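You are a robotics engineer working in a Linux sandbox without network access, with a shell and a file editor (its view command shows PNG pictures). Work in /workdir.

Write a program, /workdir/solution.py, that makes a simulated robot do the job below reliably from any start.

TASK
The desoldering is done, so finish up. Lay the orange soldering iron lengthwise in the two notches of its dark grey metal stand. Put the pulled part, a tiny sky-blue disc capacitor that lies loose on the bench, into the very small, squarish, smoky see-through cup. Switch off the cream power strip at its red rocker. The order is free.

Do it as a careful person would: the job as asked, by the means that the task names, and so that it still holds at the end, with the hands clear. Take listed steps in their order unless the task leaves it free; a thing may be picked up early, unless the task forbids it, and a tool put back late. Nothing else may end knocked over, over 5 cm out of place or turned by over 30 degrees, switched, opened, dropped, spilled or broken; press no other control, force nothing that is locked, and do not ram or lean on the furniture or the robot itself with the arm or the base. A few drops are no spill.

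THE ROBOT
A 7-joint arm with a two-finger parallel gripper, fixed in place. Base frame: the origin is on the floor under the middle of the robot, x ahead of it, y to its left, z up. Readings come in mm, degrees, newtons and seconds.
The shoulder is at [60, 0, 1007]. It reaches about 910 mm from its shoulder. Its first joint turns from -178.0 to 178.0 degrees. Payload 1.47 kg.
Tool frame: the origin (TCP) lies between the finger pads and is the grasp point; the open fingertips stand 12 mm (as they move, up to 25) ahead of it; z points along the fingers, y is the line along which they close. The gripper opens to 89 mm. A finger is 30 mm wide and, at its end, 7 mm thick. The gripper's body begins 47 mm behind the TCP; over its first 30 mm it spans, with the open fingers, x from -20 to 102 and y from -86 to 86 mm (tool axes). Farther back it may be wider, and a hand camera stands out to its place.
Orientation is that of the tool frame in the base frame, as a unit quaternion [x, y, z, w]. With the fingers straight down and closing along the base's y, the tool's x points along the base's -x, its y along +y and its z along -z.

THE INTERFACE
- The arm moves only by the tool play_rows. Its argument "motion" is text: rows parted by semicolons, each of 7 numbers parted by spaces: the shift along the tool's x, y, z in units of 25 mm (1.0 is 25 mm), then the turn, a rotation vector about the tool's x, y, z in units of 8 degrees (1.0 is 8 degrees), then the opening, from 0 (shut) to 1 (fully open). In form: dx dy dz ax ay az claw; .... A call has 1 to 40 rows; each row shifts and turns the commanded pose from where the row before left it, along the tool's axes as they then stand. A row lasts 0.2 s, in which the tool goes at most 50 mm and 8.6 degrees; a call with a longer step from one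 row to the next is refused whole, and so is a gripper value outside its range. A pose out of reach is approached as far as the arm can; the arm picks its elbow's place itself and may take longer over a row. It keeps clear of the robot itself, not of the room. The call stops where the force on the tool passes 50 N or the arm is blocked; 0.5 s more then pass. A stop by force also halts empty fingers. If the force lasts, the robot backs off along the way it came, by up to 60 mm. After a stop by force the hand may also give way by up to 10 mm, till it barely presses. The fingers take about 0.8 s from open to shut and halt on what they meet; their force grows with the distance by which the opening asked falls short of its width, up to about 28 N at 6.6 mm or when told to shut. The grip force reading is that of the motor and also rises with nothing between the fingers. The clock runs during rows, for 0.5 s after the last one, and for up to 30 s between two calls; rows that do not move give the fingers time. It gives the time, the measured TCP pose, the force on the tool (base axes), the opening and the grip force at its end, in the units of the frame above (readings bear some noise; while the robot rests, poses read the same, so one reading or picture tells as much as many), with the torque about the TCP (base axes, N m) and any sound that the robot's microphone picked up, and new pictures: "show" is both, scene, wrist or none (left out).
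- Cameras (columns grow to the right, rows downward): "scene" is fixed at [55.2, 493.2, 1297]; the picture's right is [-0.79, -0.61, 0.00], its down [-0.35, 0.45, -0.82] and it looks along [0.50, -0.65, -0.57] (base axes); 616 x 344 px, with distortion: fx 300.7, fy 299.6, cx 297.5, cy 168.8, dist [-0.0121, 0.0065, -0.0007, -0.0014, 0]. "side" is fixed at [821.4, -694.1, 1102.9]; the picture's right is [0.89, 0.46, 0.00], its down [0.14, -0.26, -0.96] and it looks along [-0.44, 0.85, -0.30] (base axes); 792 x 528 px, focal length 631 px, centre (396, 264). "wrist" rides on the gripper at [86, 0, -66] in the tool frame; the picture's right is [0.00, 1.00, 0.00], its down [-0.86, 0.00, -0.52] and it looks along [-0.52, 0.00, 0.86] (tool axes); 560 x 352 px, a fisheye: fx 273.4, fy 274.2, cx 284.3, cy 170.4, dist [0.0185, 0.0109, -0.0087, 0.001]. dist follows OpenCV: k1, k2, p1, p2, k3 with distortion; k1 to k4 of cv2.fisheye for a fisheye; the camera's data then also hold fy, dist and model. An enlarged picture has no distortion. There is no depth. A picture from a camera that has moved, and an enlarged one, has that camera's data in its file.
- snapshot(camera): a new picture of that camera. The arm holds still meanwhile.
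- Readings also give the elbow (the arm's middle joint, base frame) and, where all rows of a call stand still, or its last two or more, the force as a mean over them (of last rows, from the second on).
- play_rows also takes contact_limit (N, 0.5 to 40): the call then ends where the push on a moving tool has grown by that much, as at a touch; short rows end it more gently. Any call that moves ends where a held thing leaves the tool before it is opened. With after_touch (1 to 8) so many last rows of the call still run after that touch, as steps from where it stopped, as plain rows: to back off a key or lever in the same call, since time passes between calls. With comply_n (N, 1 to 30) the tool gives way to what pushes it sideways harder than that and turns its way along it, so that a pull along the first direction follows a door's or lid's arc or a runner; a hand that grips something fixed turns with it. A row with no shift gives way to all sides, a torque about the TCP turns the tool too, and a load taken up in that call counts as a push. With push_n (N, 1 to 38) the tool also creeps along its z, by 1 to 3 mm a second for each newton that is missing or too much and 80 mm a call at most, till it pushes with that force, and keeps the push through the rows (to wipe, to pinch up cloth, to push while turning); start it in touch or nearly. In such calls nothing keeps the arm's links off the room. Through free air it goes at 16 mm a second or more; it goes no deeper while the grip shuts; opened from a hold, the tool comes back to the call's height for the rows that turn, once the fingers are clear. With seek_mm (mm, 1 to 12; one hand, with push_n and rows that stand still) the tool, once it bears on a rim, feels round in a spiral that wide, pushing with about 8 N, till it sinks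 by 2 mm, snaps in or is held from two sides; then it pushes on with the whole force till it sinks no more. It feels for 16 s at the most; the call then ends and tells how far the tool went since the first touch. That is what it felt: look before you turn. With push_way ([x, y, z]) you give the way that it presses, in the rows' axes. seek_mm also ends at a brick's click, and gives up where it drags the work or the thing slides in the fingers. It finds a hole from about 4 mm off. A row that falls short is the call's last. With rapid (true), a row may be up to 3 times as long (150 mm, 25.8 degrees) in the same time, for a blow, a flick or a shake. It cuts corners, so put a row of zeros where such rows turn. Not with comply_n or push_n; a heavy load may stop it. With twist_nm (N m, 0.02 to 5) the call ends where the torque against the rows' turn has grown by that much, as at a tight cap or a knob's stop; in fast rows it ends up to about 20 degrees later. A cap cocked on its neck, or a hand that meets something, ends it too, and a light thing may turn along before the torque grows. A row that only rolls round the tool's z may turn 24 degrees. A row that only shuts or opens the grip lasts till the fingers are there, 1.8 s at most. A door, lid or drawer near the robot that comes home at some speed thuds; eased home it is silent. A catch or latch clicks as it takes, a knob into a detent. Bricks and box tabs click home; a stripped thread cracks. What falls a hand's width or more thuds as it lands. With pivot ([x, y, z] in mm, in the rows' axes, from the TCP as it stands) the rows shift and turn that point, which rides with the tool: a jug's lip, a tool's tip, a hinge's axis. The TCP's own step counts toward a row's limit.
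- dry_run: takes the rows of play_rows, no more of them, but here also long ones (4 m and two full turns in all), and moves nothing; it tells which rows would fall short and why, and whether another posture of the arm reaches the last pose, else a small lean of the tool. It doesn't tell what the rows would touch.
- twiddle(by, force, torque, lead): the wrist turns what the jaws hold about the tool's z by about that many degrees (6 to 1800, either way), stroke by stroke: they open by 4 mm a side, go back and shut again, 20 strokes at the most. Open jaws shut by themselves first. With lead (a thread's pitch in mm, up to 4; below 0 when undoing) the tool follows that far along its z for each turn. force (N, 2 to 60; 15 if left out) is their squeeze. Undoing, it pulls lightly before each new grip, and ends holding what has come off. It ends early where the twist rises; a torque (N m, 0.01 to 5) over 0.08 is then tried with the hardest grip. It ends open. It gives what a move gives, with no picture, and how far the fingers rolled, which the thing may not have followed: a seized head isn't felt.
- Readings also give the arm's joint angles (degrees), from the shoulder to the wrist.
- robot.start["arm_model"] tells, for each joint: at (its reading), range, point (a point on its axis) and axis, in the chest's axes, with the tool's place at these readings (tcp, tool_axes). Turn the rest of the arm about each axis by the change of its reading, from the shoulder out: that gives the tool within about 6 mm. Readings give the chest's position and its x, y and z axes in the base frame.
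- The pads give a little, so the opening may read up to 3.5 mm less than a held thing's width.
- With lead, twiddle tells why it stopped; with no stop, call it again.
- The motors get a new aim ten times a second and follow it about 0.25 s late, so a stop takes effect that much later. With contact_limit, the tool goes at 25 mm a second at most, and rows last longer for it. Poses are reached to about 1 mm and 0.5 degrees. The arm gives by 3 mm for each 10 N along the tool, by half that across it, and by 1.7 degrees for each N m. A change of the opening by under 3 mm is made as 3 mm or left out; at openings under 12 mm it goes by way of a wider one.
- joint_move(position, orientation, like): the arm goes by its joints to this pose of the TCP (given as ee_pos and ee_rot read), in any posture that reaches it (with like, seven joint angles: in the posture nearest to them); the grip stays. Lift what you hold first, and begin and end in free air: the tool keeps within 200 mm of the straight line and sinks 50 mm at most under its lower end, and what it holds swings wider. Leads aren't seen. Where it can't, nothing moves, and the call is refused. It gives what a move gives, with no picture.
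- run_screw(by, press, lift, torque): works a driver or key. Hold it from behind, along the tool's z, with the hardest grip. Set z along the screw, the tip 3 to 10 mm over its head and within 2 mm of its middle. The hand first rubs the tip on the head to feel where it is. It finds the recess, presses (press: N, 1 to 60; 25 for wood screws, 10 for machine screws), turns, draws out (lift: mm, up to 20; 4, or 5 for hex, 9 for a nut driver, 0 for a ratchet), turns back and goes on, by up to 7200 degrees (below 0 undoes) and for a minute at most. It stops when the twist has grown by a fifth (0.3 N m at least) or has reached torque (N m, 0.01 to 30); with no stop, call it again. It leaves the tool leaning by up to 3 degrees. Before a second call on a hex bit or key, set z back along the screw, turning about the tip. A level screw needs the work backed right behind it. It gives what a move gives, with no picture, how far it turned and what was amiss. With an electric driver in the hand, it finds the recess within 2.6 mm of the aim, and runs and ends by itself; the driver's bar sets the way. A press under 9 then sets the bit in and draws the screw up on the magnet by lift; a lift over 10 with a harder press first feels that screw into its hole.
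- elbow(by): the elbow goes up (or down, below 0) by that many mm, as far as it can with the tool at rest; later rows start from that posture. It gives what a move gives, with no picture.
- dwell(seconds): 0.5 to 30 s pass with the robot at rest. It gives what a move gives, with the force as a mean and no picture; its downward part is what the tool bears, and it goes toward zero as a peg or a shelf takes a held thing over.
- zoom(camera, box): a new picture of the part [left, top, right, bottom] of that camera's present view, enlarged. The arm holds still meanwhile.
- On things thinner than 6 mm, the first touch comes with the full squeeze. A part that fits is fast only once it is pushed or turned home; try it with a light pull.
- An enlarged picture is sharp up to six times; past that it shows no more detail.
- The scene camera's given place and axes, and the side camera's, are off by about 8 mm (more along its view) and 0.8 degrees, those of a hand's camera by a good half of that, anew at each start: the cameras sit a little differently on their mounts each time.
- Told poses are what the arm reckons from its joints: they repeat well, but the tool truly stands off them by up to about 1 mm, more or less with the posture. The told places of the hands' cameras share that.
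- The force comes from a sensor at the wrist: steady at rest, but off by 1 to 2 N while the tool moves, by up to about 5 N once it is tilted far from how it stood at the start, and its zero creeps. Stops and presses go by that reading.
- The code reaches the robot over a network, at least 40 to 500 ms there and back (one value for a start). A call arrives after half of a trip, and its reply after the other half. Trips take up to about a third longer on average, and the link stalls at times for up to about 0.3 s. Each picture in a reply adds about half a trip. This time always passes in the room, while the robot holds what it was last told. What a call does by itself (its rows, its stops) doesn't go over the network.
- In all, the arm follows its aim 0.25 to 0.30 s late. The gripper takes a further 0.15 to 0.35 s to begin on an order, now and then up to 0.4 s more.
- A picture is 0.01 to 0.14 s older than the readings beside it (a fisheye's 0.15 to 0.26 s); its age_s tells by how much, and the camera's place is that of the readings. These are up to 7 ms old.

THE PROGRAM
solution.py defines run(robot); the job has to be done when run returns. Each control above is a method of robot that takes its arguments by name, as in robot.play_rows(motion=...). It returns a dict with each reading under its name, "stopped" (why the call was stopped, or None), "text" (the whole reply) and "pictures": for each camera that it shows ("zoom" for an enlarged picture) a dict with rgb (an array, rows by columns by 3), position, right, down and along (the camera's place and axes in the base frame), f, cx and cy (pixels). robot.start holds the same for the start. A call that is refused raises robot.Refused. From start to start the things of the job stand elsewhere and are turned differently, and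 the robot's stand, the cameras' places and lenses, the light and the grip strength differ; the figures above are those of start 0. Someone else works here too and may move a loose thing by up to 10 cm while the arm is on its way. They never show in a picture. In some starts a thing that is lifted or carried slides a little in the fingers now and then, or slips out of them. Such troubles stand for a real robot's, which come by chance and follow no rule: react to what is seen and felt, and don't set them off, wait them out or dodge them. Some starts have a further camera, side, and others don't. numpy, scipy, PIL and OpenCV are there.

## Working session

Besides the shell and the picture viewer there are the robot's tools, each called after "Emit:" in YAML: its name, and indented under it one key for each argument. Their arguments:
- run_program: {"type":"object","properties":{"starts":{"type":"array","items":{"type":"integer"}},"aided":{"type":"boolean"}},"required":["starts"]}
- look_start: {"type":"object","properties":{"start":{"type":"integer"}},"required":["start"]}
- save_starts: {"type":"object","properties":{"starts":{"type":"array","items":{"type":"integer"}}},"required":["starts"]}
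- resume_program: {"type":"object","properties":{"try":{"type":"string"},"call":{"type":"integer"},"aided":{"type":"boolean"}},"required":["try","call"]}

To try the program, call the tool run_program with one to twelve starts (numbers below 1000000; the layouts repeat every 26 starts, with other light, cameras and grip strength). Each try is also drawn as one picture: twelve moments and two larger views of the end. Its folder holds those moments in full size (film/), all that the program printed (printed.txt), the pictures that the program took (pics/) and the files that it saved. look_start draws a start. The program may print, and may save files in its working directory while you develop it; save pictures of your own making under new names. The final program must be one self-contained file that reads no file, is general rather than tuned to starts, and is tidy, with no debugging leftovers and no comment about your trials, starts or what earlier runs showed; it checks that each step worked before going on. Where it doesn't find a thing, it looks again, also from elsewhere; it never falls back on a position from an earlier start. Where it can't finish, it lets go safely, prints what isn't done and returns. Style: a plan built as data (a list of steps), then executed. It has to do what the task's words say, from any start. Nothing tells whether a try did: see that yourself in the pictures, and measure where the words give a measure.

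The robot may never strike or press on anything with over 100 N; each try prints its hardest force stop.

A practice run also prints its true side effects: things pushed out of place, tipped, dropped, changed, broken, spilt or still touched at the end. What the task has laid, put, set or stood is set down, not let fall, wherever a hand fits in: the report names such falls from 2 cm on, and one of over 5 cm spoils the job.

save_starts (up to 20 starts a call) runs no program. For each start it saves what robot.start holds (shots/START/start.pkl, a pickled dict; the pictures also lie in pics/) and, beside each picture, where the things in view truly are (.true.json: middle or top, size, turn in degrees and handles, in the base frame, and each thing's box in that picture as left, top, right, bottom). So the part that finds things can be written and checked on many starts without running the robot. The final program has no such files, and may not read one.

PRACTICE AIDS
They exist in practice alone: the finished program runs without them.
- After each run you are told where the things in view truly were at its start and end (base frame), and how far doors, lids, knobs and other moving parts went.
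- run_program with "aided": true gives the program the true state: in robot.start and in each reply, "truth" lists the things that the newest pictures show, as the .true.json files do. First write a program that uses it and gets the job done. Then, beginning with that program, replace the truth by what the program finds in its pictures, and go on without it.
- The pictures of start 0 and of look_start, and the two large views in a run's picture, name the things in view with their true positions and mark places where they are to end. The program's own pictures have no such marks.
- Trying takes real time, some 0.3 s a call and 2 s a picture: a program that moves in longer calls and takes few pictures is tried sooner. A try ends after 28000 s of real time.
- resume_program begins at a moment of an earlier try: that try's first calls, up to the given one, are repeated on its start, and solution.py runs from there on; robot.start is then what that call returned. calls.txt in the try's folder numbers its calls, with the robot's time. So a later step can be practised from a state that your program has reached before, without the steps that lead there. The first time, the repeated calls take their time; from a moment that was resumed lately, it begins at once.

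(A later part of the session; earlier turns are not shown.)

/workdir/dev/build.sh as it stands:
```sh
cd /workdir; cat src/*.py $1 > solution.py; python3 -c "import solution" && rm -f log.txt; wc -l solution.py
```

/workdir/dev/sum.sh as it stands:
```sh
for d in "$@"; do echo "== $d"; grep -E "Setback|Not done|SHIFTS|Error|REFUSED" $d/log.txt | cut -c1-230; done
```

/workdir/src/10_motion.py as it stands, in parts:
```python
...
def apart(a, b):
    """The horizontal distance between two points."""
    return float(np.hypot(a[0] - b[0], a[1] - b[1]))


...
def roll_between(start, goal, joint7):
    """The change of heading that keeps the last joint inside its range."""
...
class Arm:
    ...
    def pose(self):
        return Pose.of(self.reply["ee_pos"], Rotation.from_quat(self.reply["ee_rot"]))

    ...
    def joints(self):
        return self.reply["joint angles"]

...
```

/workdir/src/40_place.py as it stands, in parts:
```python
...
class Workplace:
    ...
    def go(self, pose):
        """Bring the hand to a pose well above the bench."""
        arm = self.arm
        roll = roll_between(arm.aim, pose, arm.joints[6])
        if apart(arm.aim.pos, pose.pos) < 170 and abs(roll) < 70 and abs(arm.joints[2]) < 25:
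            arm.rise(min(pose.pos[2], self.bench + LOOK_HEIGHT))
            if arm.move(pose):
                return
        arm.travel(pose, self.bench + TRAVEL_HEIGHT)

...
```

Emit:
resume_program:
  try: "021_start14"
  call: 114
  aided: true

```text
start 14: the program ran to its end; ended at 477 s after 185 calls; force stops 0; side effects: none; picture: runs/023_start14/film.png
truly, at the start (base frame, mm): orange soldering iron middle [561.0, 364.0, 736.0], turned -90.0 degrees; iron rest top [378.0, 257.0, 752.0], turned -28.0 degrees; sky blue disc capacitor middle [621.0, -3.0, 722.0], turned -90.0 degrees; small clear cup middle [374.0, 50.0, 730.0], turned 70.0 degrees; red strip switch middle [729.0, 166.0, 751.0], turned to 12.0 degrees (shut -12.0, open 12.0); small flux brush middle [608.0, -137.0, 724.0], turned -88.0 degrees; flux tin lid middle [661.0, -137.0, 739.0], turned -90.0 degrees; tin of flux paste middle [661.0, -137.0, 730.0], turned -90.0 degrees; block battery middle [702.0, -247.0, 744.0], turned -80.0 degrees; blue solder sucker middle [627.0, -290.0, 730.0], turned -90.0 degrees; reel of solder wire middle [787.0, -195.0, 737.0], turned -90.0 degrees; black remote control middle [629.0, 218.0, 729.0], turned -8.0 degrees; black iron plug middle [735.0, 208.0, 743.0], turned -90.0 degrees
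truly, at the end (base frame, mm): orange soldering iron middle [379.0, 259.0, 768.0], turned -118.0 degrees; iron rest top [378.0, 257.0, 752.0], turned -28.0 degrees; sky blue disc capacitor middle [374.0, 53.0, 732.0], turned -94.0 degrees; small clear cup middle [374.0, 50.0, 730.0], turned 70.0 degrees; red strip switch middle [728.0, 166.0, 751.0], turned to -12.0 degrees (shut -12.0, open 12.0); black remote control middle [629.0, 218.0, 729.0], turned -8.0 degrees; soldering iron cord middle [632.0, 116.0, 734.0]; soldering iron rest middle [384.0, 268.0, 753.0], turned -28.0 degrees; black iron plug middle [735.0, 208.0, 743.0], turned -90.0 degrees; cut-off white plug middle [657.0, 338.0, 727.0], turned -118.0 degrees
truly, parts that move: red strip switch turns from -12 (shut) to 12 (open) degrees: 12 at the start, -12 to 12 on the way, -12 at the end; multimeter dial turns from 0 (shut) to 180 (open) degrees: 0 at the start, 0 to 0 on the way, 0 at the end; solder sucker release button slides from 0 (shut) to 3 (open) mm: -0 at the start, -0 to -0 on the way, -0 at the end; solder sucker plunger slides from 0 (shut) to 36 (open) mm: -0 at the start, -0 to -0 on the way, -0 at the end
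The capacitor is in the cup, the strip is off and the iron lies in its stand.
```

```bash
cd /workdir; grep -vE "^  pic" runs/023_start14/log.txt | cut -c1-200 | head -90; sh dev/sum.sh runs/023_*
```

```text
  1 play_ 5 189.7 [490.2, -33.9, 957.2] F [-0.1, 0.1, -0.3] w 88.8 J [20, -7, -24, 126, -3, 61, 82] 
  2 joint 1 192.3 [435.1, -136.7, 1106.1] F [0.4, 0.4, 0.2] w 88.8 J [-20, -39, 0, 140, 0, 48, 0] 
  5 joint 1 196.2 [445.9, 102.9, 1106.8] F [0.4, 0.6, 0.0] w 88.8 J [15, -39, 0, 140, 0, 48, 0] 
  8 joint 1 199.5 [316.5, 305.3, 1106.5] F [0.7, 0.0, 0.0] w 88.8 J [49, -39, 1, 140, 1, 48, -1] 
  11 joint 1 203.6 [95.7, 398.4, 1106.3] F [0.7, -0.1, -0.2] w 88.8 J [83, -39, 1, 140, 1, 48, -1] 
STEP bench_is_known
CHECK bench_is_known True
STEP camera_is_calibrated
CHECK camera_is_calibrated True
STEP capacitor_is_in_cup
  14 joint 1 211.1 [351.0, 81.3, 969.3] F [0.2, 0.3, 0.3] w 88.8 J [35, -38, 2, 154, -33, 66, 101] 
  17 play_ 4 214.6 [357.2, 87.1, 859.2] F [-0.1, 0.8, 0.0] w 88.8 J [28, -16, 7, 156, -37, 53, 127] 
LOCATED the cup [374.8  50.5 719.7] yaw 71.3 rise 0.0 score 0.94 pics 2 ERR [ 0.8 -0.6 -0.3] 1.3 0.0
CHECK capacitor_is_in_cup False
STEP find_capacitor
  20 play_ 2 217.5 [357.3, 87.4, 889.3] F [0.6, 0.7, 0.1] w 88.8 J [29, -21, 7, 154, -34, 58, 122] 
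  21 joint 1 219.7 [568.3, -36.1, 969.8] F [0.4, 0.3, 0.5] w 88.8 J [2, -6, -1, 133, -35, 33, 63] 
  24 play_ 11 224.2 [552.0, -134.7, 842.0] F [0.9, 0.1, 0.1] w 88.8 J [-3, 11, -20, 133, 80, 33, -90] 
  27 play_ 10 228.7 [569.1, -36.2, 841.8] F [0.1, 1.0, -0.2] w 88.8 J [82, 49, -72, 137, 46, 11, 0] 
LOCATED the capacitor [598.4 -91.9 724.5] yaw 134.9 rise 0.0 score 0.00 pics 3 ERR [ 0.2  1.2 -2.5] 177.9 0.0
STEP plan_pinch
  30 play_ 2 231.7 [567.9, -36.7, 890.1] F [0.2, 0.7, 0.1] w 88.8 J [89, 48, -83, 137, 42, 18, 0] 
  31 joint 1 235.7 [575.0, -58.4, 890.1] F [-0.1, 0.4, 0.2] w 88.8 J [2, 6, -2, 129, -47, 35, 92] 
  32 play_ 1 236.7 [574.8, -59.2, 862.9] F [-0.2, 0.2, -0.3] w 88.8 J [2, 10, -3, 130, -51, 31, 96] 
PINCH twist 30 [ 9.  -0.  22.5]
STEP reach_over_capacitor
  35 play_ 10 241.2 [579.5, -86.8, 847.3] F [0.1, 0.5, 0.1] w 88.8 J [-18, 19, 10, 113, -4, 48, 8] 
  36 play_ 2 242.9 [579.4, -86.4, 801.7] F [0.0, 0.1, -0.2] w 28.4 J [-20, 24, 12, 115, -7, 42, 10] 
STEP pick_up_capacitor
  39 play_ 1 245.4 [580.0, -86.5, 791.7] F [0.0, 0.1, 0.3] w 28.4 J [-20, 25, 11, 115, -7, 40, 10] 
  40 play_ 10 248.2 [579.5, -87.0, 754.0] F [-0.2, 0.4, -0.2] w 28.4 J [-19, 30, 10, 115, -8, 36, 11] 
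  41 play_ 19 251.3 [579.7, -87.0, 745.6] F [0.4, 0.3, 0.7] w 28.4 J [-19, 31, 10, 115, -9, 34, 12] ['stopped in row 12: the force on the tool changed by as much as was asked; the commanded po']
  42 play_ 7 253.4 [590.0, -89.1, 746.8] F [0.2, 0.2, 0.0] w 28.8 J [-19, 32, 10, 112, -9, 36, 11] 
  43 play_ 1 254.9 [589.9, -89.1, 746.8] F [0.3, 0.0, 0.4] w 4.4 J [-19, 32, 10, 112, -9, 36, 11] 
  44 play_ 4 256.6 [590.1, -89.8, 786.6] F [0.3, 0.0, 0.1] w 4.4 J [-20, 28, 10, 112, -7, 41, 10] 
STEP carry_capacitor_to_cup
  45 play_ 15 260.4 [376.0, 71.8, 785.8] F [0.1, 0.4, 0.1] w 4.4 J [2, -6, 11, 159, 2, 26, 107] 
  46 play_ 1 261.4 [376.4, 71.7, 785.8] F [0.0, 0.4, 0.1] w 4.4 J [2, -6, 11, 159, 2, 26, 106] 
STEP centre_capacitor_over_cup
  51 play_ 2 266.0 [374.8, 58.9, 775.2] F [0.1, 0.5, 0.2] w 4.4 J [1, -4, 10, 160, 1, 24, 105] 
STEP let_capacitor_into_cup
  52 play_ 5 267.7 [374.9, 59.4, 766.1] F [0.0, 0.0, 0.0] w 4.4 J [1, -2, 10, 160, 0, 22, 106] 
  53 play_ 1 269.3 [374.8, 59.4, 766.1] F [0.0, -0.1, 0.0] w 16.8 J [1, -2, 10, 160, 0, 22, 106] 
  54 play_ 3 270.6 [374.9, 59.3, 795.8] F [-0.1, 0.0, 0.2] w 16.8 J [2, -8, 10, 159, 2, 29, 104] 
  55 play_ 3 272.1 [374.9, 59.0, 854.4] F [0.1, 0.2, 0.3] w 16.8 J [2, -19, 9, 156, 4, 42, 102] 
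  56 play_ 1 274.3 [375.0, 59.0, 854.3] F [0.1, 0.2, 0.5] w 88.8 J [2, -19, 9, 156, 4, 42, 102] 
STEP capacitor_is_in_cup
  57 play_ 9 276.8 [358.0, 87.0, 858.6] F [0.0, 0.6, 0.2] w 88.8 J [1, -20, 34, 157, -27, 48, 118] 
LOCATED the cup [374.5  50.8 719.7] yaw 71.2 rise 0.0 score 0.94 pics 1 ERR [ 0.9 -0.2 -0.3] 1.2 0.0
  60 play_ 2 279.8 [357.1, 86.5, 889.5] F [-0.1, 0.5, 0.2] w 88.8 J [4, -25, 31, 156, -23, 53, 113] 
  61 joint 1 281.4 [358.0, 87.7, 889.7] F [0.1, 0.3, 0.3] w 88.8 J [34, -21, 2, 154, -36, 59, 123] 
  62 play_ 1 282.3 [357.8, 87.7, 859.2] F [-0.1, 0.8, 0.4] w 88.8 J [32, -16, 2, 155, -38, 54, 127] 
CHECK capacitor_is_in_cup True
STEP strip_is_off
  65 play_ 2 285.1 [357.8, 87.5, 889.9] F [-0.2, 0.3, 0.0] w 88.8 J [33, -21, 3, 154, -35, 59, 123] 
  66 joint 1 288.4 [688.7, 157.6, 1004.8] F [0.3, 0.5, 0.7] w 88.8 J [14, 14, 0, 106, 0, 29, 0] 
  69 play_ 5 291.9 [694.1, 110.1, 861.8] F [0.4, 0.2, -0.1] w 88.8 J [-22, 30, 31, 110, 50, 18, -68] 
  72 play_ 2 295.1 [693.9, 110.8, 888.7] F [1.0, 0.1, 0.2] w 88.8 J [-21, 27, 30, 110, 48, 21, -64] 
  73 joint 1 297.9 [690.6, 194.1, 890.5] F [-0.1, 0.4, 0.1] w 88.8 J [21, 27, 0, 103, -39, 30, 32] 
  74 play_ 1 298.8 [689.9, 195.1, 870.9] F [0.5, 0.6, 0.2] w 88.8 J [21, 29, -1, 103, -40, 28, 34] 
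  77 play_ 5 302.6 [690.7, 178.2, 874.0] F [0.1, 0.2, 0.5] w 88.8 J [25, 28, -7, 105, -34, 26, 63] 
LOCATED the strip's rocker [729.9 166.8 754.7] yaw 0.4 rise -10.6 score 0.00 pics 4 ERR [ 0.   0.8 -0.3] 0.4 -12.0
CHECK strip_is_off False
STEP touch_rocker
  80 play_ 4 307.2 [724.7, 166.4, 863.6] F [0.0, 0.5, 0.2] w 88.8 J [7, 36, 9, 91, -17, 35, 26] 
  81 play_ 1 309.4 [724.7, 166.5, 863.7] F [0.0, 0.5, 0.3] w 0.0 J [7, 36, 9, 91, -17, 35, 26] 
  82 play_ 3 310.7 [724.7, 166.8, 813.4] F [0.1, 0.3, 0.2] w 0.0 J [8, 40, 8, 92, -19, 29, 28] 
  83 play_ 1 311.7 [725.8, 166.9, 814.3] F [0.0, 0.3, 0.3] w 0.0 J [8, 40, 8, 92, -19, 30, 28] 
  84 play_ 5 314.3 [725.8, 167.9, 794.9] F [0.3, 0.2, 0.3] w 0.0 J [9, 43, 7, 92, -19, 28, 28] 
  85 play_ 20 317.7 [726.3, 167.5, 785.7] F [0.5, 0.4, 1.0] w 0.0 J [9, 44, 7, 92, -20, 27, 29] ['stopped in row 14: the force on the tool changed by as much as was asked; the commanded po']
STEP press_rocker
  86 play_ 2 318.9 [725.9, 167.5, 785.6] F [2.3, 0.2, 3.6] w 0.0 J [9, 44, 6, 92, -20, 26, 29] 
  87 play_ 2 320.0 [723.6, 167.6, 781.3] F [-2.1, 0.0, 5.5] w 0.0 J [9, 44, 6, 92, -20, 26, 29] ['heard: click']
  88 play_ 3 321.4 [723.6, 166.9, 809.1] F [0.1, 0.3, 0.1] w 0.0 J [9, 41, 7, 93, -19, 29, 28] 
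  89 play_ 2 322.5 [723.1, 167.2, 854.0] F [0.3, 0.7, -0.6] w 0.0 J [8, 36, 9, 92, -17, 34, 26] 
  90 play_ 1 324.5 [723.3, 167.1, 854.5] F [0.3, 0.6, -0.1] w 88.8 J [8, 36, 8, 92, -17, 34, 26] 
STEP strip_is_off
  91 play_ 8 326.8 [694.0, 112.3, 862.8] F [0.1, 1.3, -0.1] w 88.8 J [-44, 42, 55, 114, 0, 10, -32] 
  94 play_ 2 329.9 [694.4, 111.2, 889.1] F [0.6, 0.1, 0.3] w 88.8 J [-46, 40, 57, 114, 2, 13, -31] 
  95 joint 1 332.3 [690.8, 194.7, 889.7] F [0.1, 0.6, 0.5] w 88.8 J [20, 27, 0, 102, -39, 30, 32] 
  96 play_ 1 333.3 [690.3, 194.8, 871.8] F [-0.2, 0.6, 0.7] w 88.8 J [20, 29, -1, 103, -41, 27, 34] 
LOCATED the strip's rocker [727.8 166.3 754.7] yaw 0.4 rise 12.6 score 0.00 pics 2 ERR [-0.3  0.3 -0.2] 0.4 12.0
CHECK strip_is_off True
STEP iron_is_in_stand
  99 play_ 1 338.4 [690.7, 194.3, 888.9] F [-0.2, 0.5, 0.6] w 88.8 J [20, 27, 0, 103, -39, 29, 32] 
  100 joint 1 340.5 [346.4, 261.4, 969.5] F [0.6, 0.5, 0.5] w 88.8 J [48, -32, 2, 155, -32, 36, 63] 
  103 play_ 1 343.6 [344.5, 261.1, 958.9] F [0.2, 0.6, 0.8] w 88.8 J [47, -31, 2, 156, -33, 35, 64] 
LOCATED the iron's stand [384.7 269.  719.7] yaw 62.0 rise 0.0 score 0.92 pics 2 ERR [ 1.2 -0.2 -0.3] -0.0 0.0
  106 joint 1 350.9 [519.6, 359.4, 984.6] F [0.4, 0.4, 0.2] w 88.8 J [42, 6, 1, 116, -32, 36, 59] 
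  109 play_ 8 355.6 [599.6, 340.5, 954.1] F [0.6, 0.4, 0.1] w 88.8 J [20, 22, 10, 96, 11, 47, -10] 
== runs/023_start14
SHIFTS [] cap [0. 3. 2.] iron [1.7 0.2 0. ] 0.0 tilt 3 cuptilt 0 sw -12.0 pics 42 calls 184 t 476.5 cpu 18
```

View /workdir/runs/023_start14/film.png

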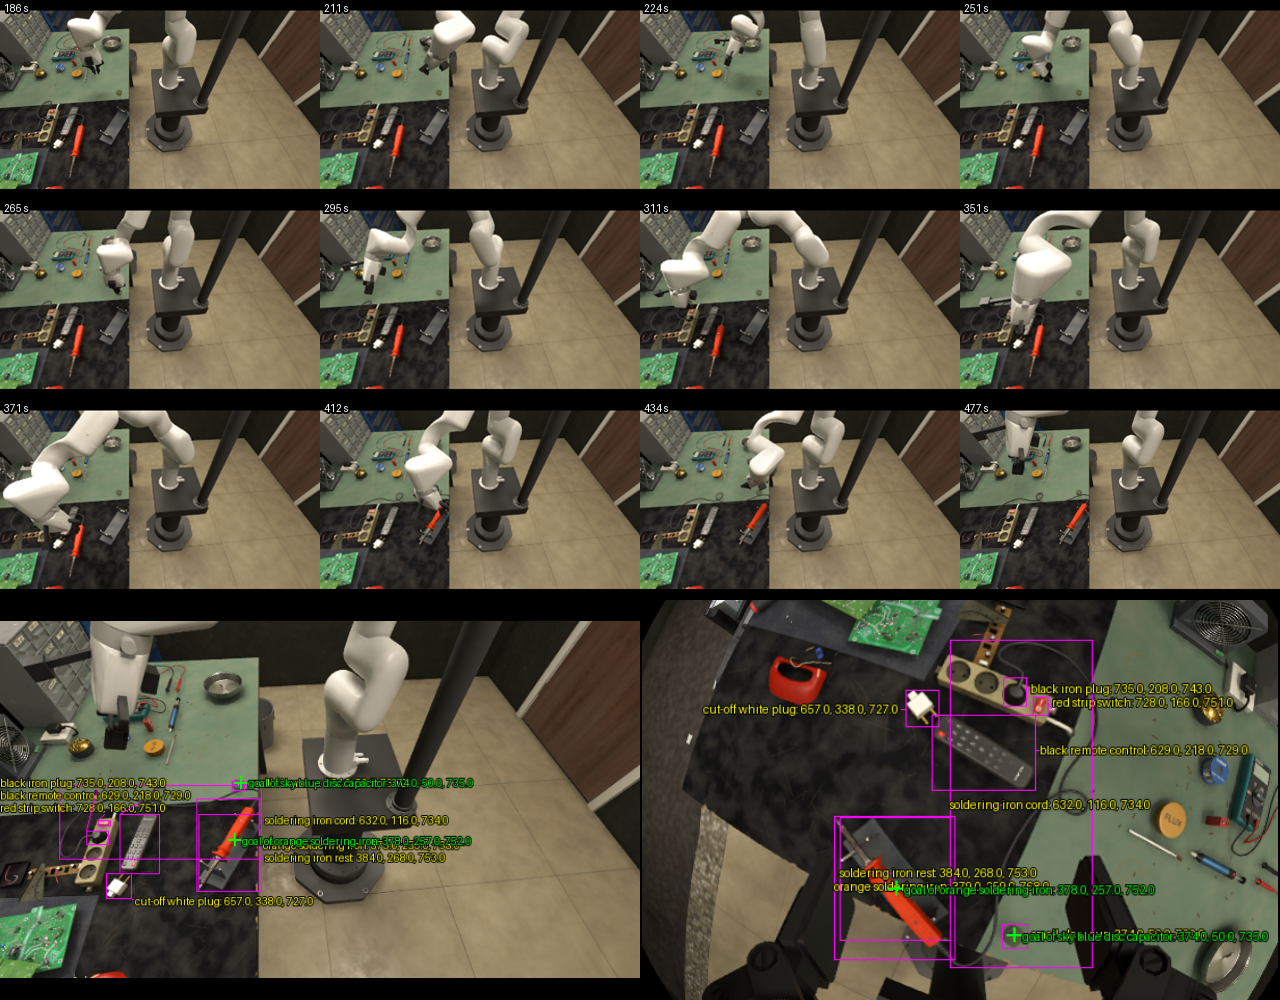

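```bash
cd /workdir; python3 - <<'E'
def sub(f,a,b):
    s=open(f).read(); assert s.count(a)==1,(f,a,s.count(a)); open(f,'w').write(s.replace(a,b))
sub('src/40_place.py',"""        roll = roll_between(arm.aim, pose, arm.joints[6])
        if apart(arm.aim.pos, pose.pos) < 170 and abs(roll) < 70 and abs(arm.joints[2]) < 25:""","""        swing = abs(roll_between(arm.aim, pose, arm.joints[6])) + np.linalg.norm(pose.lean - arm.aim.lean)
        if apart(arm.aim.pos, pose.pos) < 170 and swing < 45 and abs(arm.joints[2]) < 25:""")
E
sh dev/build.sh dev/harness.py
```

```text
1437 solution.py
```

Emit:
run_program:
  starts: [14,17,18,19,20,21,22,23,24,25]
  aided: true

```text
start 14: the program ran to its end; ended at 417 s after 265 calls; force stops 0; side effects: none; picture: runs/024_start14/film.png
truly, at the start (base frame, mm): orange soldering iron middle [561.0, 364.0, 736.0], turned -90.0 degrees; iron rest top [378.0, 257.0, 752.0], turned -28.0 degrees; sky blue disc capacitor middle [621.0, -3.0, 722.0], turned -90.0 degrees; small clear cup middle [374.0, 50.0, 730.0], turned 70.0 degrees; red strip switch middle [729.0, 166.0, 751.0], turned to 12.0 degrees (shut -12.0, open 12.0); small flux brush middle [608.0, -137.0, 724.0], turned -88.0 degrees; flux tin lid middle [661.0, -137.0, 739.0], turned -90.0 degrees; tin of flux paste middle [661.0, -137.0, 730.0], turned -90.0 degrees; block battery middle [702.0, -247.0, 744.0], turned -80.0 degrees; blue solder sucker middle [627.0, -290.0, 730.0], turned -90.0 degrees; reel of solder wire middle [787.0, -195.0, 737.0], turned -90.0 degrees; black remote control middle [629.0, 218.0, 729.0], turned -8.0 degrees; black iron plug middle [735.0, 208.0, 743.0], turned -90.0 degrees
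truly, at the end (base frame, mm): orange soldering iron middle [379.0, 259.0, 768.0], turned -118.0 degrees; iron rest top [378.0, 257.0, 752.0], turned -28.0 degrees; sky blue disc capacitor middle [370.0, 50.0, 726.0], turned -83.0 degrees; small clear cup middle [374.0, 50.0, 730.0], turned 70.0 degrees; red strip switch middle [728.0, 166.0, 751.0], turned to -12.0 degrees (shut -12.0, open 12.0); black remote control middle [629.0, 218.0, 729.0], turned -8.0 degrees; soldering iron cord middle [630.0, 116.0, 734.0]; soldering iron rest middle [384.0, 268.0, 753.0], turned -28.0 degrees; black iron plug middle [735.0, 208.0, 743.0], turned -90.0 degrees; cut-off white plug middle [657.0, 338.0, 727.0], turned -118.0 degrees
truly, parts that move: red strip switch turns from -12 (shut) to 12 (open) degrees: 12 at the start, -12 to 12 on the way, -12 at the end; solder sucker release button slides from 0 (shut) to 3 (open) mm: -0 at the start, -0 to -0 on the way, -0 at the end; multimeter dial turns from 0 (shut) to 180 (open) degrees: 0 at the start, 0 to 0 on the way, 0 at the end; solder sucker plunger slides from 0 (shut) to 36 (open) mm: -0 at the start, -0 to -0 on the way, -0 at the end
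Setback while trying to lay the iron in its stand: stopped in row 5: the held thing left the tool; the commanded pose is now the measured one
The capacitor is in the cup, the strip is off and the iron lies in its stand.

start 17: the program ran to its end; ended at 344 s after 233 calls; force stops 0; side effects: none; picture: runs/024_start17/film.png
truly, at the start (base frame, mm): orange soldering iron middle [585.0, 303.0, 736.0], turned 79.0 degrees; iron rest top [470.0, 257.0, 752.0], turned 170.0 degrees; sky blue disc capacitor middle [668.0, -4.0, 722.0], turned -92.0 degrees; small clear cup middle [583.0, -68.0, 730.0], turned -88.0 degrees; red strip switch middle [783.0, 160.0, 751.0], turned to 12.0 degrees (shut -12.0, open 12.0); soldering iron rest middle [468.0, 245.0, 753.0], turned 170.0 degrees
truly, at the end (base frame, mm): orange soldering iron middle [470.0, 257.0, 768.0], turned 80.0 degrees; iron rest top [470.0, 257.0, 752.0], turned 170.0 degrees; sky blue disc capacitor middle [583.0, -67.0, 726.0], turned -89.0 degrees; small clear cup middle [583.0, -68.0, 730.0], turned -88.0 degrees; red strip switch middle [782.0, 160.0, 751.0], turned to -12.0 degrees (shut -12.0, open 12.0); black remote control middle [685.0, 216.0, 729.0], turned -10.0 degrees; soldering iron rest middle [468.0, 245.0, 753.0], turned 170.0 degrees; black iron plug middle [790.0, 202.0, 743.0], turned -92.0 degrees; cut-off white plug middle [718.0, 335.0, 727.0], turned -120.0 degrees; soldering iron cord middle [794.0, 284.0, 739.0]
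truly, parts that move: red strip switch turns from -12 (shut) to 12 (open) degrees: 12 at the start, -12 to 12 on the way, -12 at the end; solder sucker release button slides from 0 (shut) to 3 (open) mm: -0 at the start, -0 to -0 on the way, -0 at the end; multimeter dial turns from 0 (shut) to 180 (open) degrees: 0 at the start, 0 to 0 on the way, 0 at the end; solder sucker plunger slides from 0 (shut) to 36 (open) mm: -0 at the start, -0 to -0 on the way, -0 at the end
The capacitor is in the cup, the strip is off and the iron lies in its stand.

start 18: the program ran to its end; ended at 366 s after 238 calls; force stops 0; side effects: none; picture: runs/024_start18/film.png
truly, at the start (base frame, mm): orange soldering iron middle [580.0, 289.0, 736.0], turned 85.0 degrees; iron rest top [446.0, 415.0, 752.0], turned -39.0 degrees; sky blue disc capacitor middle [642.0, -9.0, 722.0], turned -96.0 degrees; small clear cup middle [505.0, -89.0, 730.0], turned -71.0 degrees; red strip switch middle [768.0, 147.0, 751.0], turned to 12.0 degrees (shut -12.0, open 12.0); soldering iron rest middle [453.0, 425.0, 753.0], turned -39.0 degrees
truly, at the end (base frame, mm): orange soldering iron middle [445.0, 416.0, 769.0], turned -129.0 degrees; iron rest top [446.0, 415.0, 752.0], turned -39.0 degrees; sky blue disc capacitor middle [506.0, -86.0, 726.0], turned -83.0 degrees; small clear cup middle [504.0, -89.0, 730.0], turned -71.0 degrees; red strip switch middle [767.0, 147.0, 751.0], turned to -12.0 degrees (shut -12.0, open 12.0); soldering iron cord middle [674.0, 175.0, 738.0]; black remote control middle [674.0, 210.0, 729.0], turned -14.0 degrees; cut-off white plug middle [716.0, 326.0, 727.0], turned -124.0 degrees; black iron plug middle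 [778.0, 188.0, 743.0], turned -96.0 degrees; soldering iron rest middle [453.0, 425.0, 753.0], turned -39.0 degrees
truly, parts that move: red strip switch turns from -12 (shut) to 12 (open) degrees: 12 at the start, -12 to 12 on the way, -12 at the end; multimeter dial turns from 0 (shut) to 180 (open) degrees: 0 at the start, 0 to 0 on the way, 0 at the end; solder sucker plunger slides from 0 (shut) to 36 (open) mm: -0 at the start, -0 to -0 on the way, -0 at the end; solder sucker release button slides from 0 (shut) to 3 (open) mm: -0 at the start, -0 to -0 on the way, -0 at the end
The capacitor is in the cup, the strip is off and the iron lies in its stand.

start 19: the program ran to its end; ended at 371 s after 242 calls; force stops 0; side effects: none; picture: runs/024_start19/film.png
truly, at the start (base frame, mm): orange soldering iron middle [454.0, 194.0, 736.0], turned -111.0 degrees; iron rest top [373.0, 443.0, 752.0], turned 118.0 degrees; sky blue disc capacitor middle [557.0, -44.0, 722.0], turned -91.0 degrees; small clear cup middle [315.0, -163.0, 730.0], turned -13.0 degrees; red strip switch middle [669.0, 122.0, 751.0], turned to 12.0 degrees (shut -12.0, open 12.0); black remote control middle [570.0, 177.0, 729.0], turned -9.0 degrees; small flux brush middle [541.0, -178.0, 724.0], turned -89.0 degrees; flux tin lid middle [594.0, -179.0, 739.0], turned -91.0 degrees; black iron plug middle [675.0, 164.0, 743.0], turned -91.0 degrees; soldering iron cord middle [674.0, 45.0, 726.0]; tin of flux paste middle [594.0, -179.0, 730.0], turned -91.0 degrees
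truly, at the end (base frame, mm): orange soldering iron middle [372.0, 444.0, 768.0], turned 28.0 degrees; iron rest top [373.0, 444.0, 752.0], turned 118.0 degrees; sky blue disc capacitor middle [317.0, -162.0, 726.0], turned 174.0 degrees; small clear cup middle [315.0, -163.0, 730.0], turned -13.0 degrees; red strip switch middle [668.0, 123.0, 751.0], turned to -12.0 degrees (shut -12.0, open 12.0); black remote control middle [570.0, 177.0, 729.0], turned -9.0 degrees; cut-off white plug middle [601.0, 296.0, 727.0], turned -119.0 degrees; soldering iron cord middle [677.0, 285.0, 745.0]; black iron plug middle [675.0, 164.0, 743.0], turned -91.0 degrees; soldering iron rest middle [363.0, 438.0, 753.0], turned 118.0 degrees
truly, parts that move: red strip switch turns from -12 (shut) to 12 (open) degrees: 12 at the start, -12 to 12 on the way, -12 at the end; solder sucker release button slides from 0 (shut) to 3 (open) mm: -0 at the start, -0 to -0 on the way, -0 at the end; multimeter dial turns from 0 (shut) to 180 (open) degrees: 0 at the start, 0 to 0 on the way, 0 at the end; solder sucker plunger slides from 0 (shut) to 36 (open) mm: -0 at the start, -0 to -0 on the way, -0 at the end
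The capacitor is in the cup, the strip is off and the iron lies in its stand.

start 20: the program ran to its end; ended at 329 s after 231 calls; force stops 0; side effects: none; picture: runs/024_start20/film.png
truly, at the start (base frame, mm): orange soldering iron middle [582.0, 469.0, 736.0], turned -87.0 degrees; iron rest top [407.0, 542.0, 752.0], turned -20.0 degrees; sky blue disc capacitor middle [663.0, 107.0, 722.0], turned -87.0 degrees; small clear cup middle [514.0, -80.0, 730.0], turned 17.0 degrees; red strip switch middle [761.0, 281.0, 751.0], turned to 12.0 degrees (shut -12.0, open 12.0); soldering iron rest middle [411.0, 554.0, 753.0], turned -20.0 degrees; black remote control middle [658.0, 328.0, 729.0], turned -5.0 degrees; cut-off white plug middle [679.0, 449.0, 727.0], turned -115.0 degrees
truly, at the end (base frame, mm): orange soldering iron middle [407.0, 544.0, 768.0], turned -110.0 degrees; iron rest top [407.0, 542.0, 752.0], turned -20.0 degrees; sky blue disc capacitor middle [515.0, -79.0, 726.0], turned -81.0 degrees; small clear cup middle [514.0, -80.0, 730.0], turned 17.0 degrees; red strip switch middle [760.0, 281.0, 751.0], turned to -12.0 degrees (shut -12.0, open 12.0); black remote control middle [646.0, 331.0, 729.0], turned -14.0 degrees; soldering iron cord middle [674.0, 301.0, 738.0]; cut-off white plug middle [679.0, 449.0, 727.0], turned -115.0 degrees; black iron plug middle [764.0, 324.0, 743.0], turned -87.0 degrees; soldering iron rest middle [411.0, 554.0, 753.0], turned -20.0 degrees
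truly, parts that move: red strip switch turns from -12 (shut) to 12 (open) degrees: 12 at the start, -12 to 12 on the way, -12 at the end; solder sucker release button slides from 0 (shut) to 3 (open) mm: -0 at the start, -0 to -0 on the way, -0 at the end; solder sucker plunger slides from 0 (shut) to 36 (open) mm: -0 at the start, -0 to -0 on the way, -0 at the end; multimeter dial turns from 0 (shut) to 180 (open) degrees: 0 at the start, 0 to 0 on the way, 0 at the end
The capacitor is in the cup, the strip is off and the iron lies in its stand.

start 21: the program ran to its end; ended at 686 s after 400 calls; force stops 0; side effects: none; picture: runs/024_start21/film.png
truly, at the start (base frame, mm): orange soldering iron middle [32.0, 598.0, 738.0], turned -130.0 degrees; iron rest top [144.0, 399.0, 752.0], turned 30.0 degrees; sky blue disc capacitor middle [498.0, 405.0, 722.0], turned -40.0 degrees; small clear cup middle [510.0, 207.0, 730.0], turned -141.0 degrees; red strip switch middle [440.0, 597.0, 751.0], turned to 12.0 degrees (shut -12.0, open 12.0); soldering iron rest middle [138.0, 410.0, 753.0], turned 30.0 degrees
truly, at the end (base frame, mm): orange soldering iron middle [144.0, 401.0, 771.0], turned -60.0 degrees; iron rest top [143.0, 398.0, 752.0], turned 29.0 degrees; sky blue disc capacitor middle [511.0, 208.0, 726.0], turned -71.0 degrees; small clear cup middle [510.0, 207.0, 730.0], turned -141.0 degrees; red strip switch middle [439.0, 596.0, 751.0], turned to -12.0 degrees (shut -12.0, open 12.0); soldering iron cord middle [278.0, 581.0, 743.0]; black remote control middle [335.0, 554.0, 729.0], turned 42.0 degrees; soldering iron rest middle [137.0, 408.0, 753.0], turned 29.0 degrees; black iron plug middle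 [411.0, 628.0, 743.0], turned -40.0 degrees; cut-off white plug middle [262.0, 653.0, 727.0], turned -68.0 degrees
truly, parts that move: red strip switch turns from -12 (shut) to 12 (open) degrees: 12 at the start, -12 to 12 on the way, -12 at the end; solder sucker release button slides from 0 (shut) to 3 (open) mm: -0 at the start, -0 to -0 on the way, -0 at the end; multimeter dial turns from 0 (shut) to 180 (open) degrees: 0 at the start, 0 to 0 on the way, 0 at the end; solder sucker plunger slides from 0 (shut) to 36 (open) mm: -0 at the start, -0 to -0 on the way, -0 at the end
Setback while trying to lay the iron in its stand: the arm fell short of a pose
Setback while trying to lay the iron in its stand: the arm fell short of a pose
Setback while trying to lay the iron in its stand: the arm fell short of a pose
Setback while trying to lay the iron in its stand: the arm fell short of a pose
Setback while trying to lay the iron in its stand: the arm fell short of a pose
Setback while trying to lay the iron in its stand: the arm fell short of a pose
Setback while trying to lay the iron in its stand: the arm fell short of a pose
Setback while trying to lay the iron in its stand: the arm fell short of a pose
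Setback while trying to lay the iron in its stand: the arm fell short of a pose
Setback while trying to lay the iron in its stand: the arm fell short of a pose
Setback while trying to lay the iron in its stand: the arm fell short of a pose
Setback while trying to lay the iron in its stand: the arm fell short of a pose
Not done: lay the iron in its stand.

start 22: the program ran to its end; ended at 334 s after 231 calls; force stops 0; side effects: none; picture: runs/024_start22/film.png
truly, at the start (base frame, mm): orange soldering iron middle [481.0, 415.0, 738.0], turned -174.0 degrees; iron rest top [504.0, 211.0, 752.0], turned -19.0 degrees; sky blue disc capacitor middle [665.0, 9.0, 722.0], turned -90.0 degrees; small clear cup middle [405.0, 17.0, 730.0], turned -69.0 degrees; red strip switch middle [774.0, 178.0, 751.0], turned to 12.0 degrees (shut -12.0, open 12.0); small flux brush middle [651.0, -125.0, 724.0], turned -88.0 degrees
truly, at the end (base frame, mm): orange soldering iron middle [504.0, 211.0, 768.0], turned -109.0 degrees; iron rest top [504.0, 211.0, 752.0], turned -19.0 degrees; sky blue disc capacitor middle [409.0, 16.0, 726.0], turned -88.0 degrees; small clear cup middle [405.0, 17.0, 730.0], turned -69.0 degrees; red strip switch middle [773.0, 178.0, 751.0], turned to -12.0 degrees (shut -12.0, open 12.0); soldering iron cord middle [626.0, 209.0, 737.0]; black remote control middle [674.0, 231.0, 729.0], turned -8.0 degrees; soldering iron rest middle [508.0, 222.0, 753.0], turned -19.0 degrees; black iron plug middle [779.0, 220.0, 743.0], turned -90.0 degrees; cut-off white plug middle [703.0, 350.0, 727.0], turned -118.0 degrees
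truly, parts that move: red strip switch turns from -12 (shut) to 12 (open) degrees: 12 at the start, -12 to 12 on the way, -12 at the end; solder sucker release button slides from 0 (shut) to 3 (open) mm: -0 at the start, -0 to -0 on the way, -0 at the end; solder sucker plunger slides from 0 (shut) to 36 (open) mm: -0 at the start, -0 to -0 on the way, -0 at the end; multimeter dial turns from 0 (shut) to 180 (open) degrees: 0 at the start, 0 to 0 on the way, 0 at the end
The capacitor is in the cup, the strip is off and the iron lies in its stand.

start 23: the program ran to its end; ended at 452 s after 246 calls; force stops 0; side effects: none; picture: runs/024_start23/film.png
truly, at the start (base frame, mm): orange soldering iron middle [623.0, 289.0, 736.0], turned -96.0 degrees; iron rest top [468.0, 249.0, 752.0], turned 45.0 degrees; sky blue disc capacitor middle [647.0, -82.0, 722.0], turned -96.0 degrees; small clear cup middle [403.0, -49.0, 730.0], turned -159.0 degrees; red strip switch middle [771.0, 76.0, 751.0], turned to 12.0 degrees (shut -12.0, open 12.0); soldering iron rest middle [460.0, 258.0, 753.0], turned 45.0 degrees
truly, at the end (base frame, mm): orange soldering iron middle [467.0, 251.0, 768.0], turned -46.0 degrees; iron rest top [468.0, 249.0, 752.0], turned 45.0 degrees; sky blue disc capacitor middle [404.0, -47.0, 728.0], turned -100.0 degrees; small clear cup middle [403.0, -49.0, 730.0], turned -159.0 degrees; red strip switch middle [770.0, 76.0, 751.0], turned to -12.0 degrees (shut -12.0, open 12.0); black remote control middle [676.0, 137.0, 729.0], turned -14.0 degrees; soldering iron rest middle [460.0, 258.0, 753.0], turned 45.0 degrees; black iron plug middle [781.0, 117.0, 743.0], turned -96.0 degrees; cut-off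 white plug middle [716.0, 254.0, 727.0], turned -124.0 degrees
truly, parts that move: red strip switch turns from -12 (shut) to 12 (open) degrees: 12 at the start, -12 to 12 on the way, -12 at the end; solder sucker release button slides from 0 (shut) to 3 (open) mm: -0 at the start, -0 to -0 on the way, -0 at the end; multimeter dial turns from 0 (shut) to 180 (open) degrees: 0 at the start, 0 to 0 on the way, 0 at the end; solder sucker plunger slides from 0 (shut) to 36 (open) mm: -0 at the start, -0 to -0 on the way, -0 at the end
The capacitor is in the cup, the strip is off and the iron lies in its stand.

start 24: the program ran to its end; ended at 363 s after 237 calls; force stops 0; side effects: none; picture: runs/024_start24/film.png
truly, at the start (base frame, mm): orange soldering iron middle [501.0, 504.0, 737.0], turned 89.0 degrees; iron rest top [353.0, 91.0, 752.0], turned 164.0 degrees; sky blue disc capacitor middle [543.0, -98.0, 722.0], turned -97.0 degrees; small clear cup middle [315.0, -87.0, 730.0], turned -81.0 degrees; red strip switch middle [671.0, 57.0, 751.0], turned to 12.0 degrees (shut -12.0, open 12.0); soldering iron rest middle [350.0, 79.0, 753.0], turned 164.0 degrees; black remote control middle [577.0, 121.0, 729.0], turned -15.0 degrees; black iron plug middle [681.0, 98.0, 743.0], turned -97.0 degrees; cut-off white plug middle [619.0, 237.0, 727.0], turned -125.0 degrees; soldering iron cord middle [681.0, 317.0, 733.0]
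truly, at the end (base frame, mm): orange soldering iron middle [354.0, 91.0, 768.0], turned 74.0 degrees; iron rest top [353.0, 91.0, 752.0], turned 164.0 degrees; sky blue disc capacitor middle [318.0, -87.0, 726.0], turned -171.0 degrees; small clear cup middle [315.0, -87.0, 730.0], turned -81.0 degrees; red strip switch middle [670.0, 57.0, 751.0], turned to -12.0 degrees (shut -12.0, open 12.0); black remote control middle [577.0, 121.0, 729.0], turned -15.0 degrees; soldering iron rest middle [350.0, 79.0, 753.0], turned 164.0 degrees; black iron plug middle [681.0, 98.0, 743.0], turned -97.0 degrees; cut-off white plug middle [619.0, 237.0, 727.0], turned -125.0 degrees
truly, parts that move: red strip switch turns from -12 (shut) to 12 (open) degrees: 12 at the start, -12 to 12 on the way, -12 at the end; solder sucker release button slides from 0 (shut) to 3 (open) mm: -0 at the start, -0 to -0 on the way, -0 at the end; solder sucker plunger slides from 0 (shut) to 36 (open) mm: -0 at the start, -0 to -0 on the way, -0 at the end; multimeter dial turns from 0 (shut) to 180 (open) degrees: 0 at the start, 0 to 0 on the way, 0 at the end
The capacitor is in the cup, the strip is off and the iron lies in its stand.

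start 25: the program ran to its end; ended at 378 s after 232 calls; force stops 0; side effects: none; picture: runs/024_start25/film.png
truly, at the start (base frame, mm): orange soldering iron middle [518.0, 398.0, 736.0], turned -89.0 degrees; iron rest top [432.0, 357.0, 752.0], turned 4.0 degrees; sky blue disc capacitor middle [658.0, -31.0, 722.0], turned -89.0 degrees; small clear cup middle [725.0, -35.0, 730.0], turned 152.0 degrees; red strip switch middle [765.0, 139.0, 751.0], turned to 12.0 degrees (shut -12.0, open 12.0); soldering iron rest middle [431.0, 369.0, 753.0], turned 4.0 degrees; black remote control middle [664.0, 191.0, 729.0], turned -7.0 degrees
truly, at the end (base frame, mm): orange soldering iron middle [431.0, 359.0, 768.0], turned -86.0 degrees; iron rest top [432.0, 357.0, 752.0], turned 4.0 degrees; sky blue disc capacitor middle [725.0, -33.0, 726.0], turned -76.0 degrees; small clear cup middle [725.0, -35.0, 730.0], turned 152.0 degrees; red strip switch middle [764.0, 139.0, 751.0], turned to -12.0 degrees (shut -12.0, open 12.0); black remote control middle [664.0, 191.0, 729.0], turned -7.0 degrees; cut-off white plug middle [691.0, 311.0, 727.0], turned -117.0 degrees; black iron plug middle [770.0, 181.0, 743.0], turned -89.0 degrees; soldering iron rest middle [431.0, 369.0, 753.0], turned 4.0 degrees; soldering iron cord middle [760.0, 162.0, 740.0]
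truly, parts that move: red strip switch turns from -12 (shut) to 12 (open) degrees: 12 at the start, -12 to 12 on the way, -12 at the end; solder sucker release button slides from 0 (shut) to 3 (open) mm: -0 at the start, -0 to -0 on the way, -0 at the end; multimeter dial turns from 0 (shut) to 180 (open) degrees: 0 at the start, 0 to 0 on the way, 0 at the end; solder sucker plunger slides from 0 (shut) to 36 (open) mm: -0 at the start, -0 to -0 on the way, -0 at the end
The capacitor is in the cup, the strip is off and the iron lies in its stand.
```

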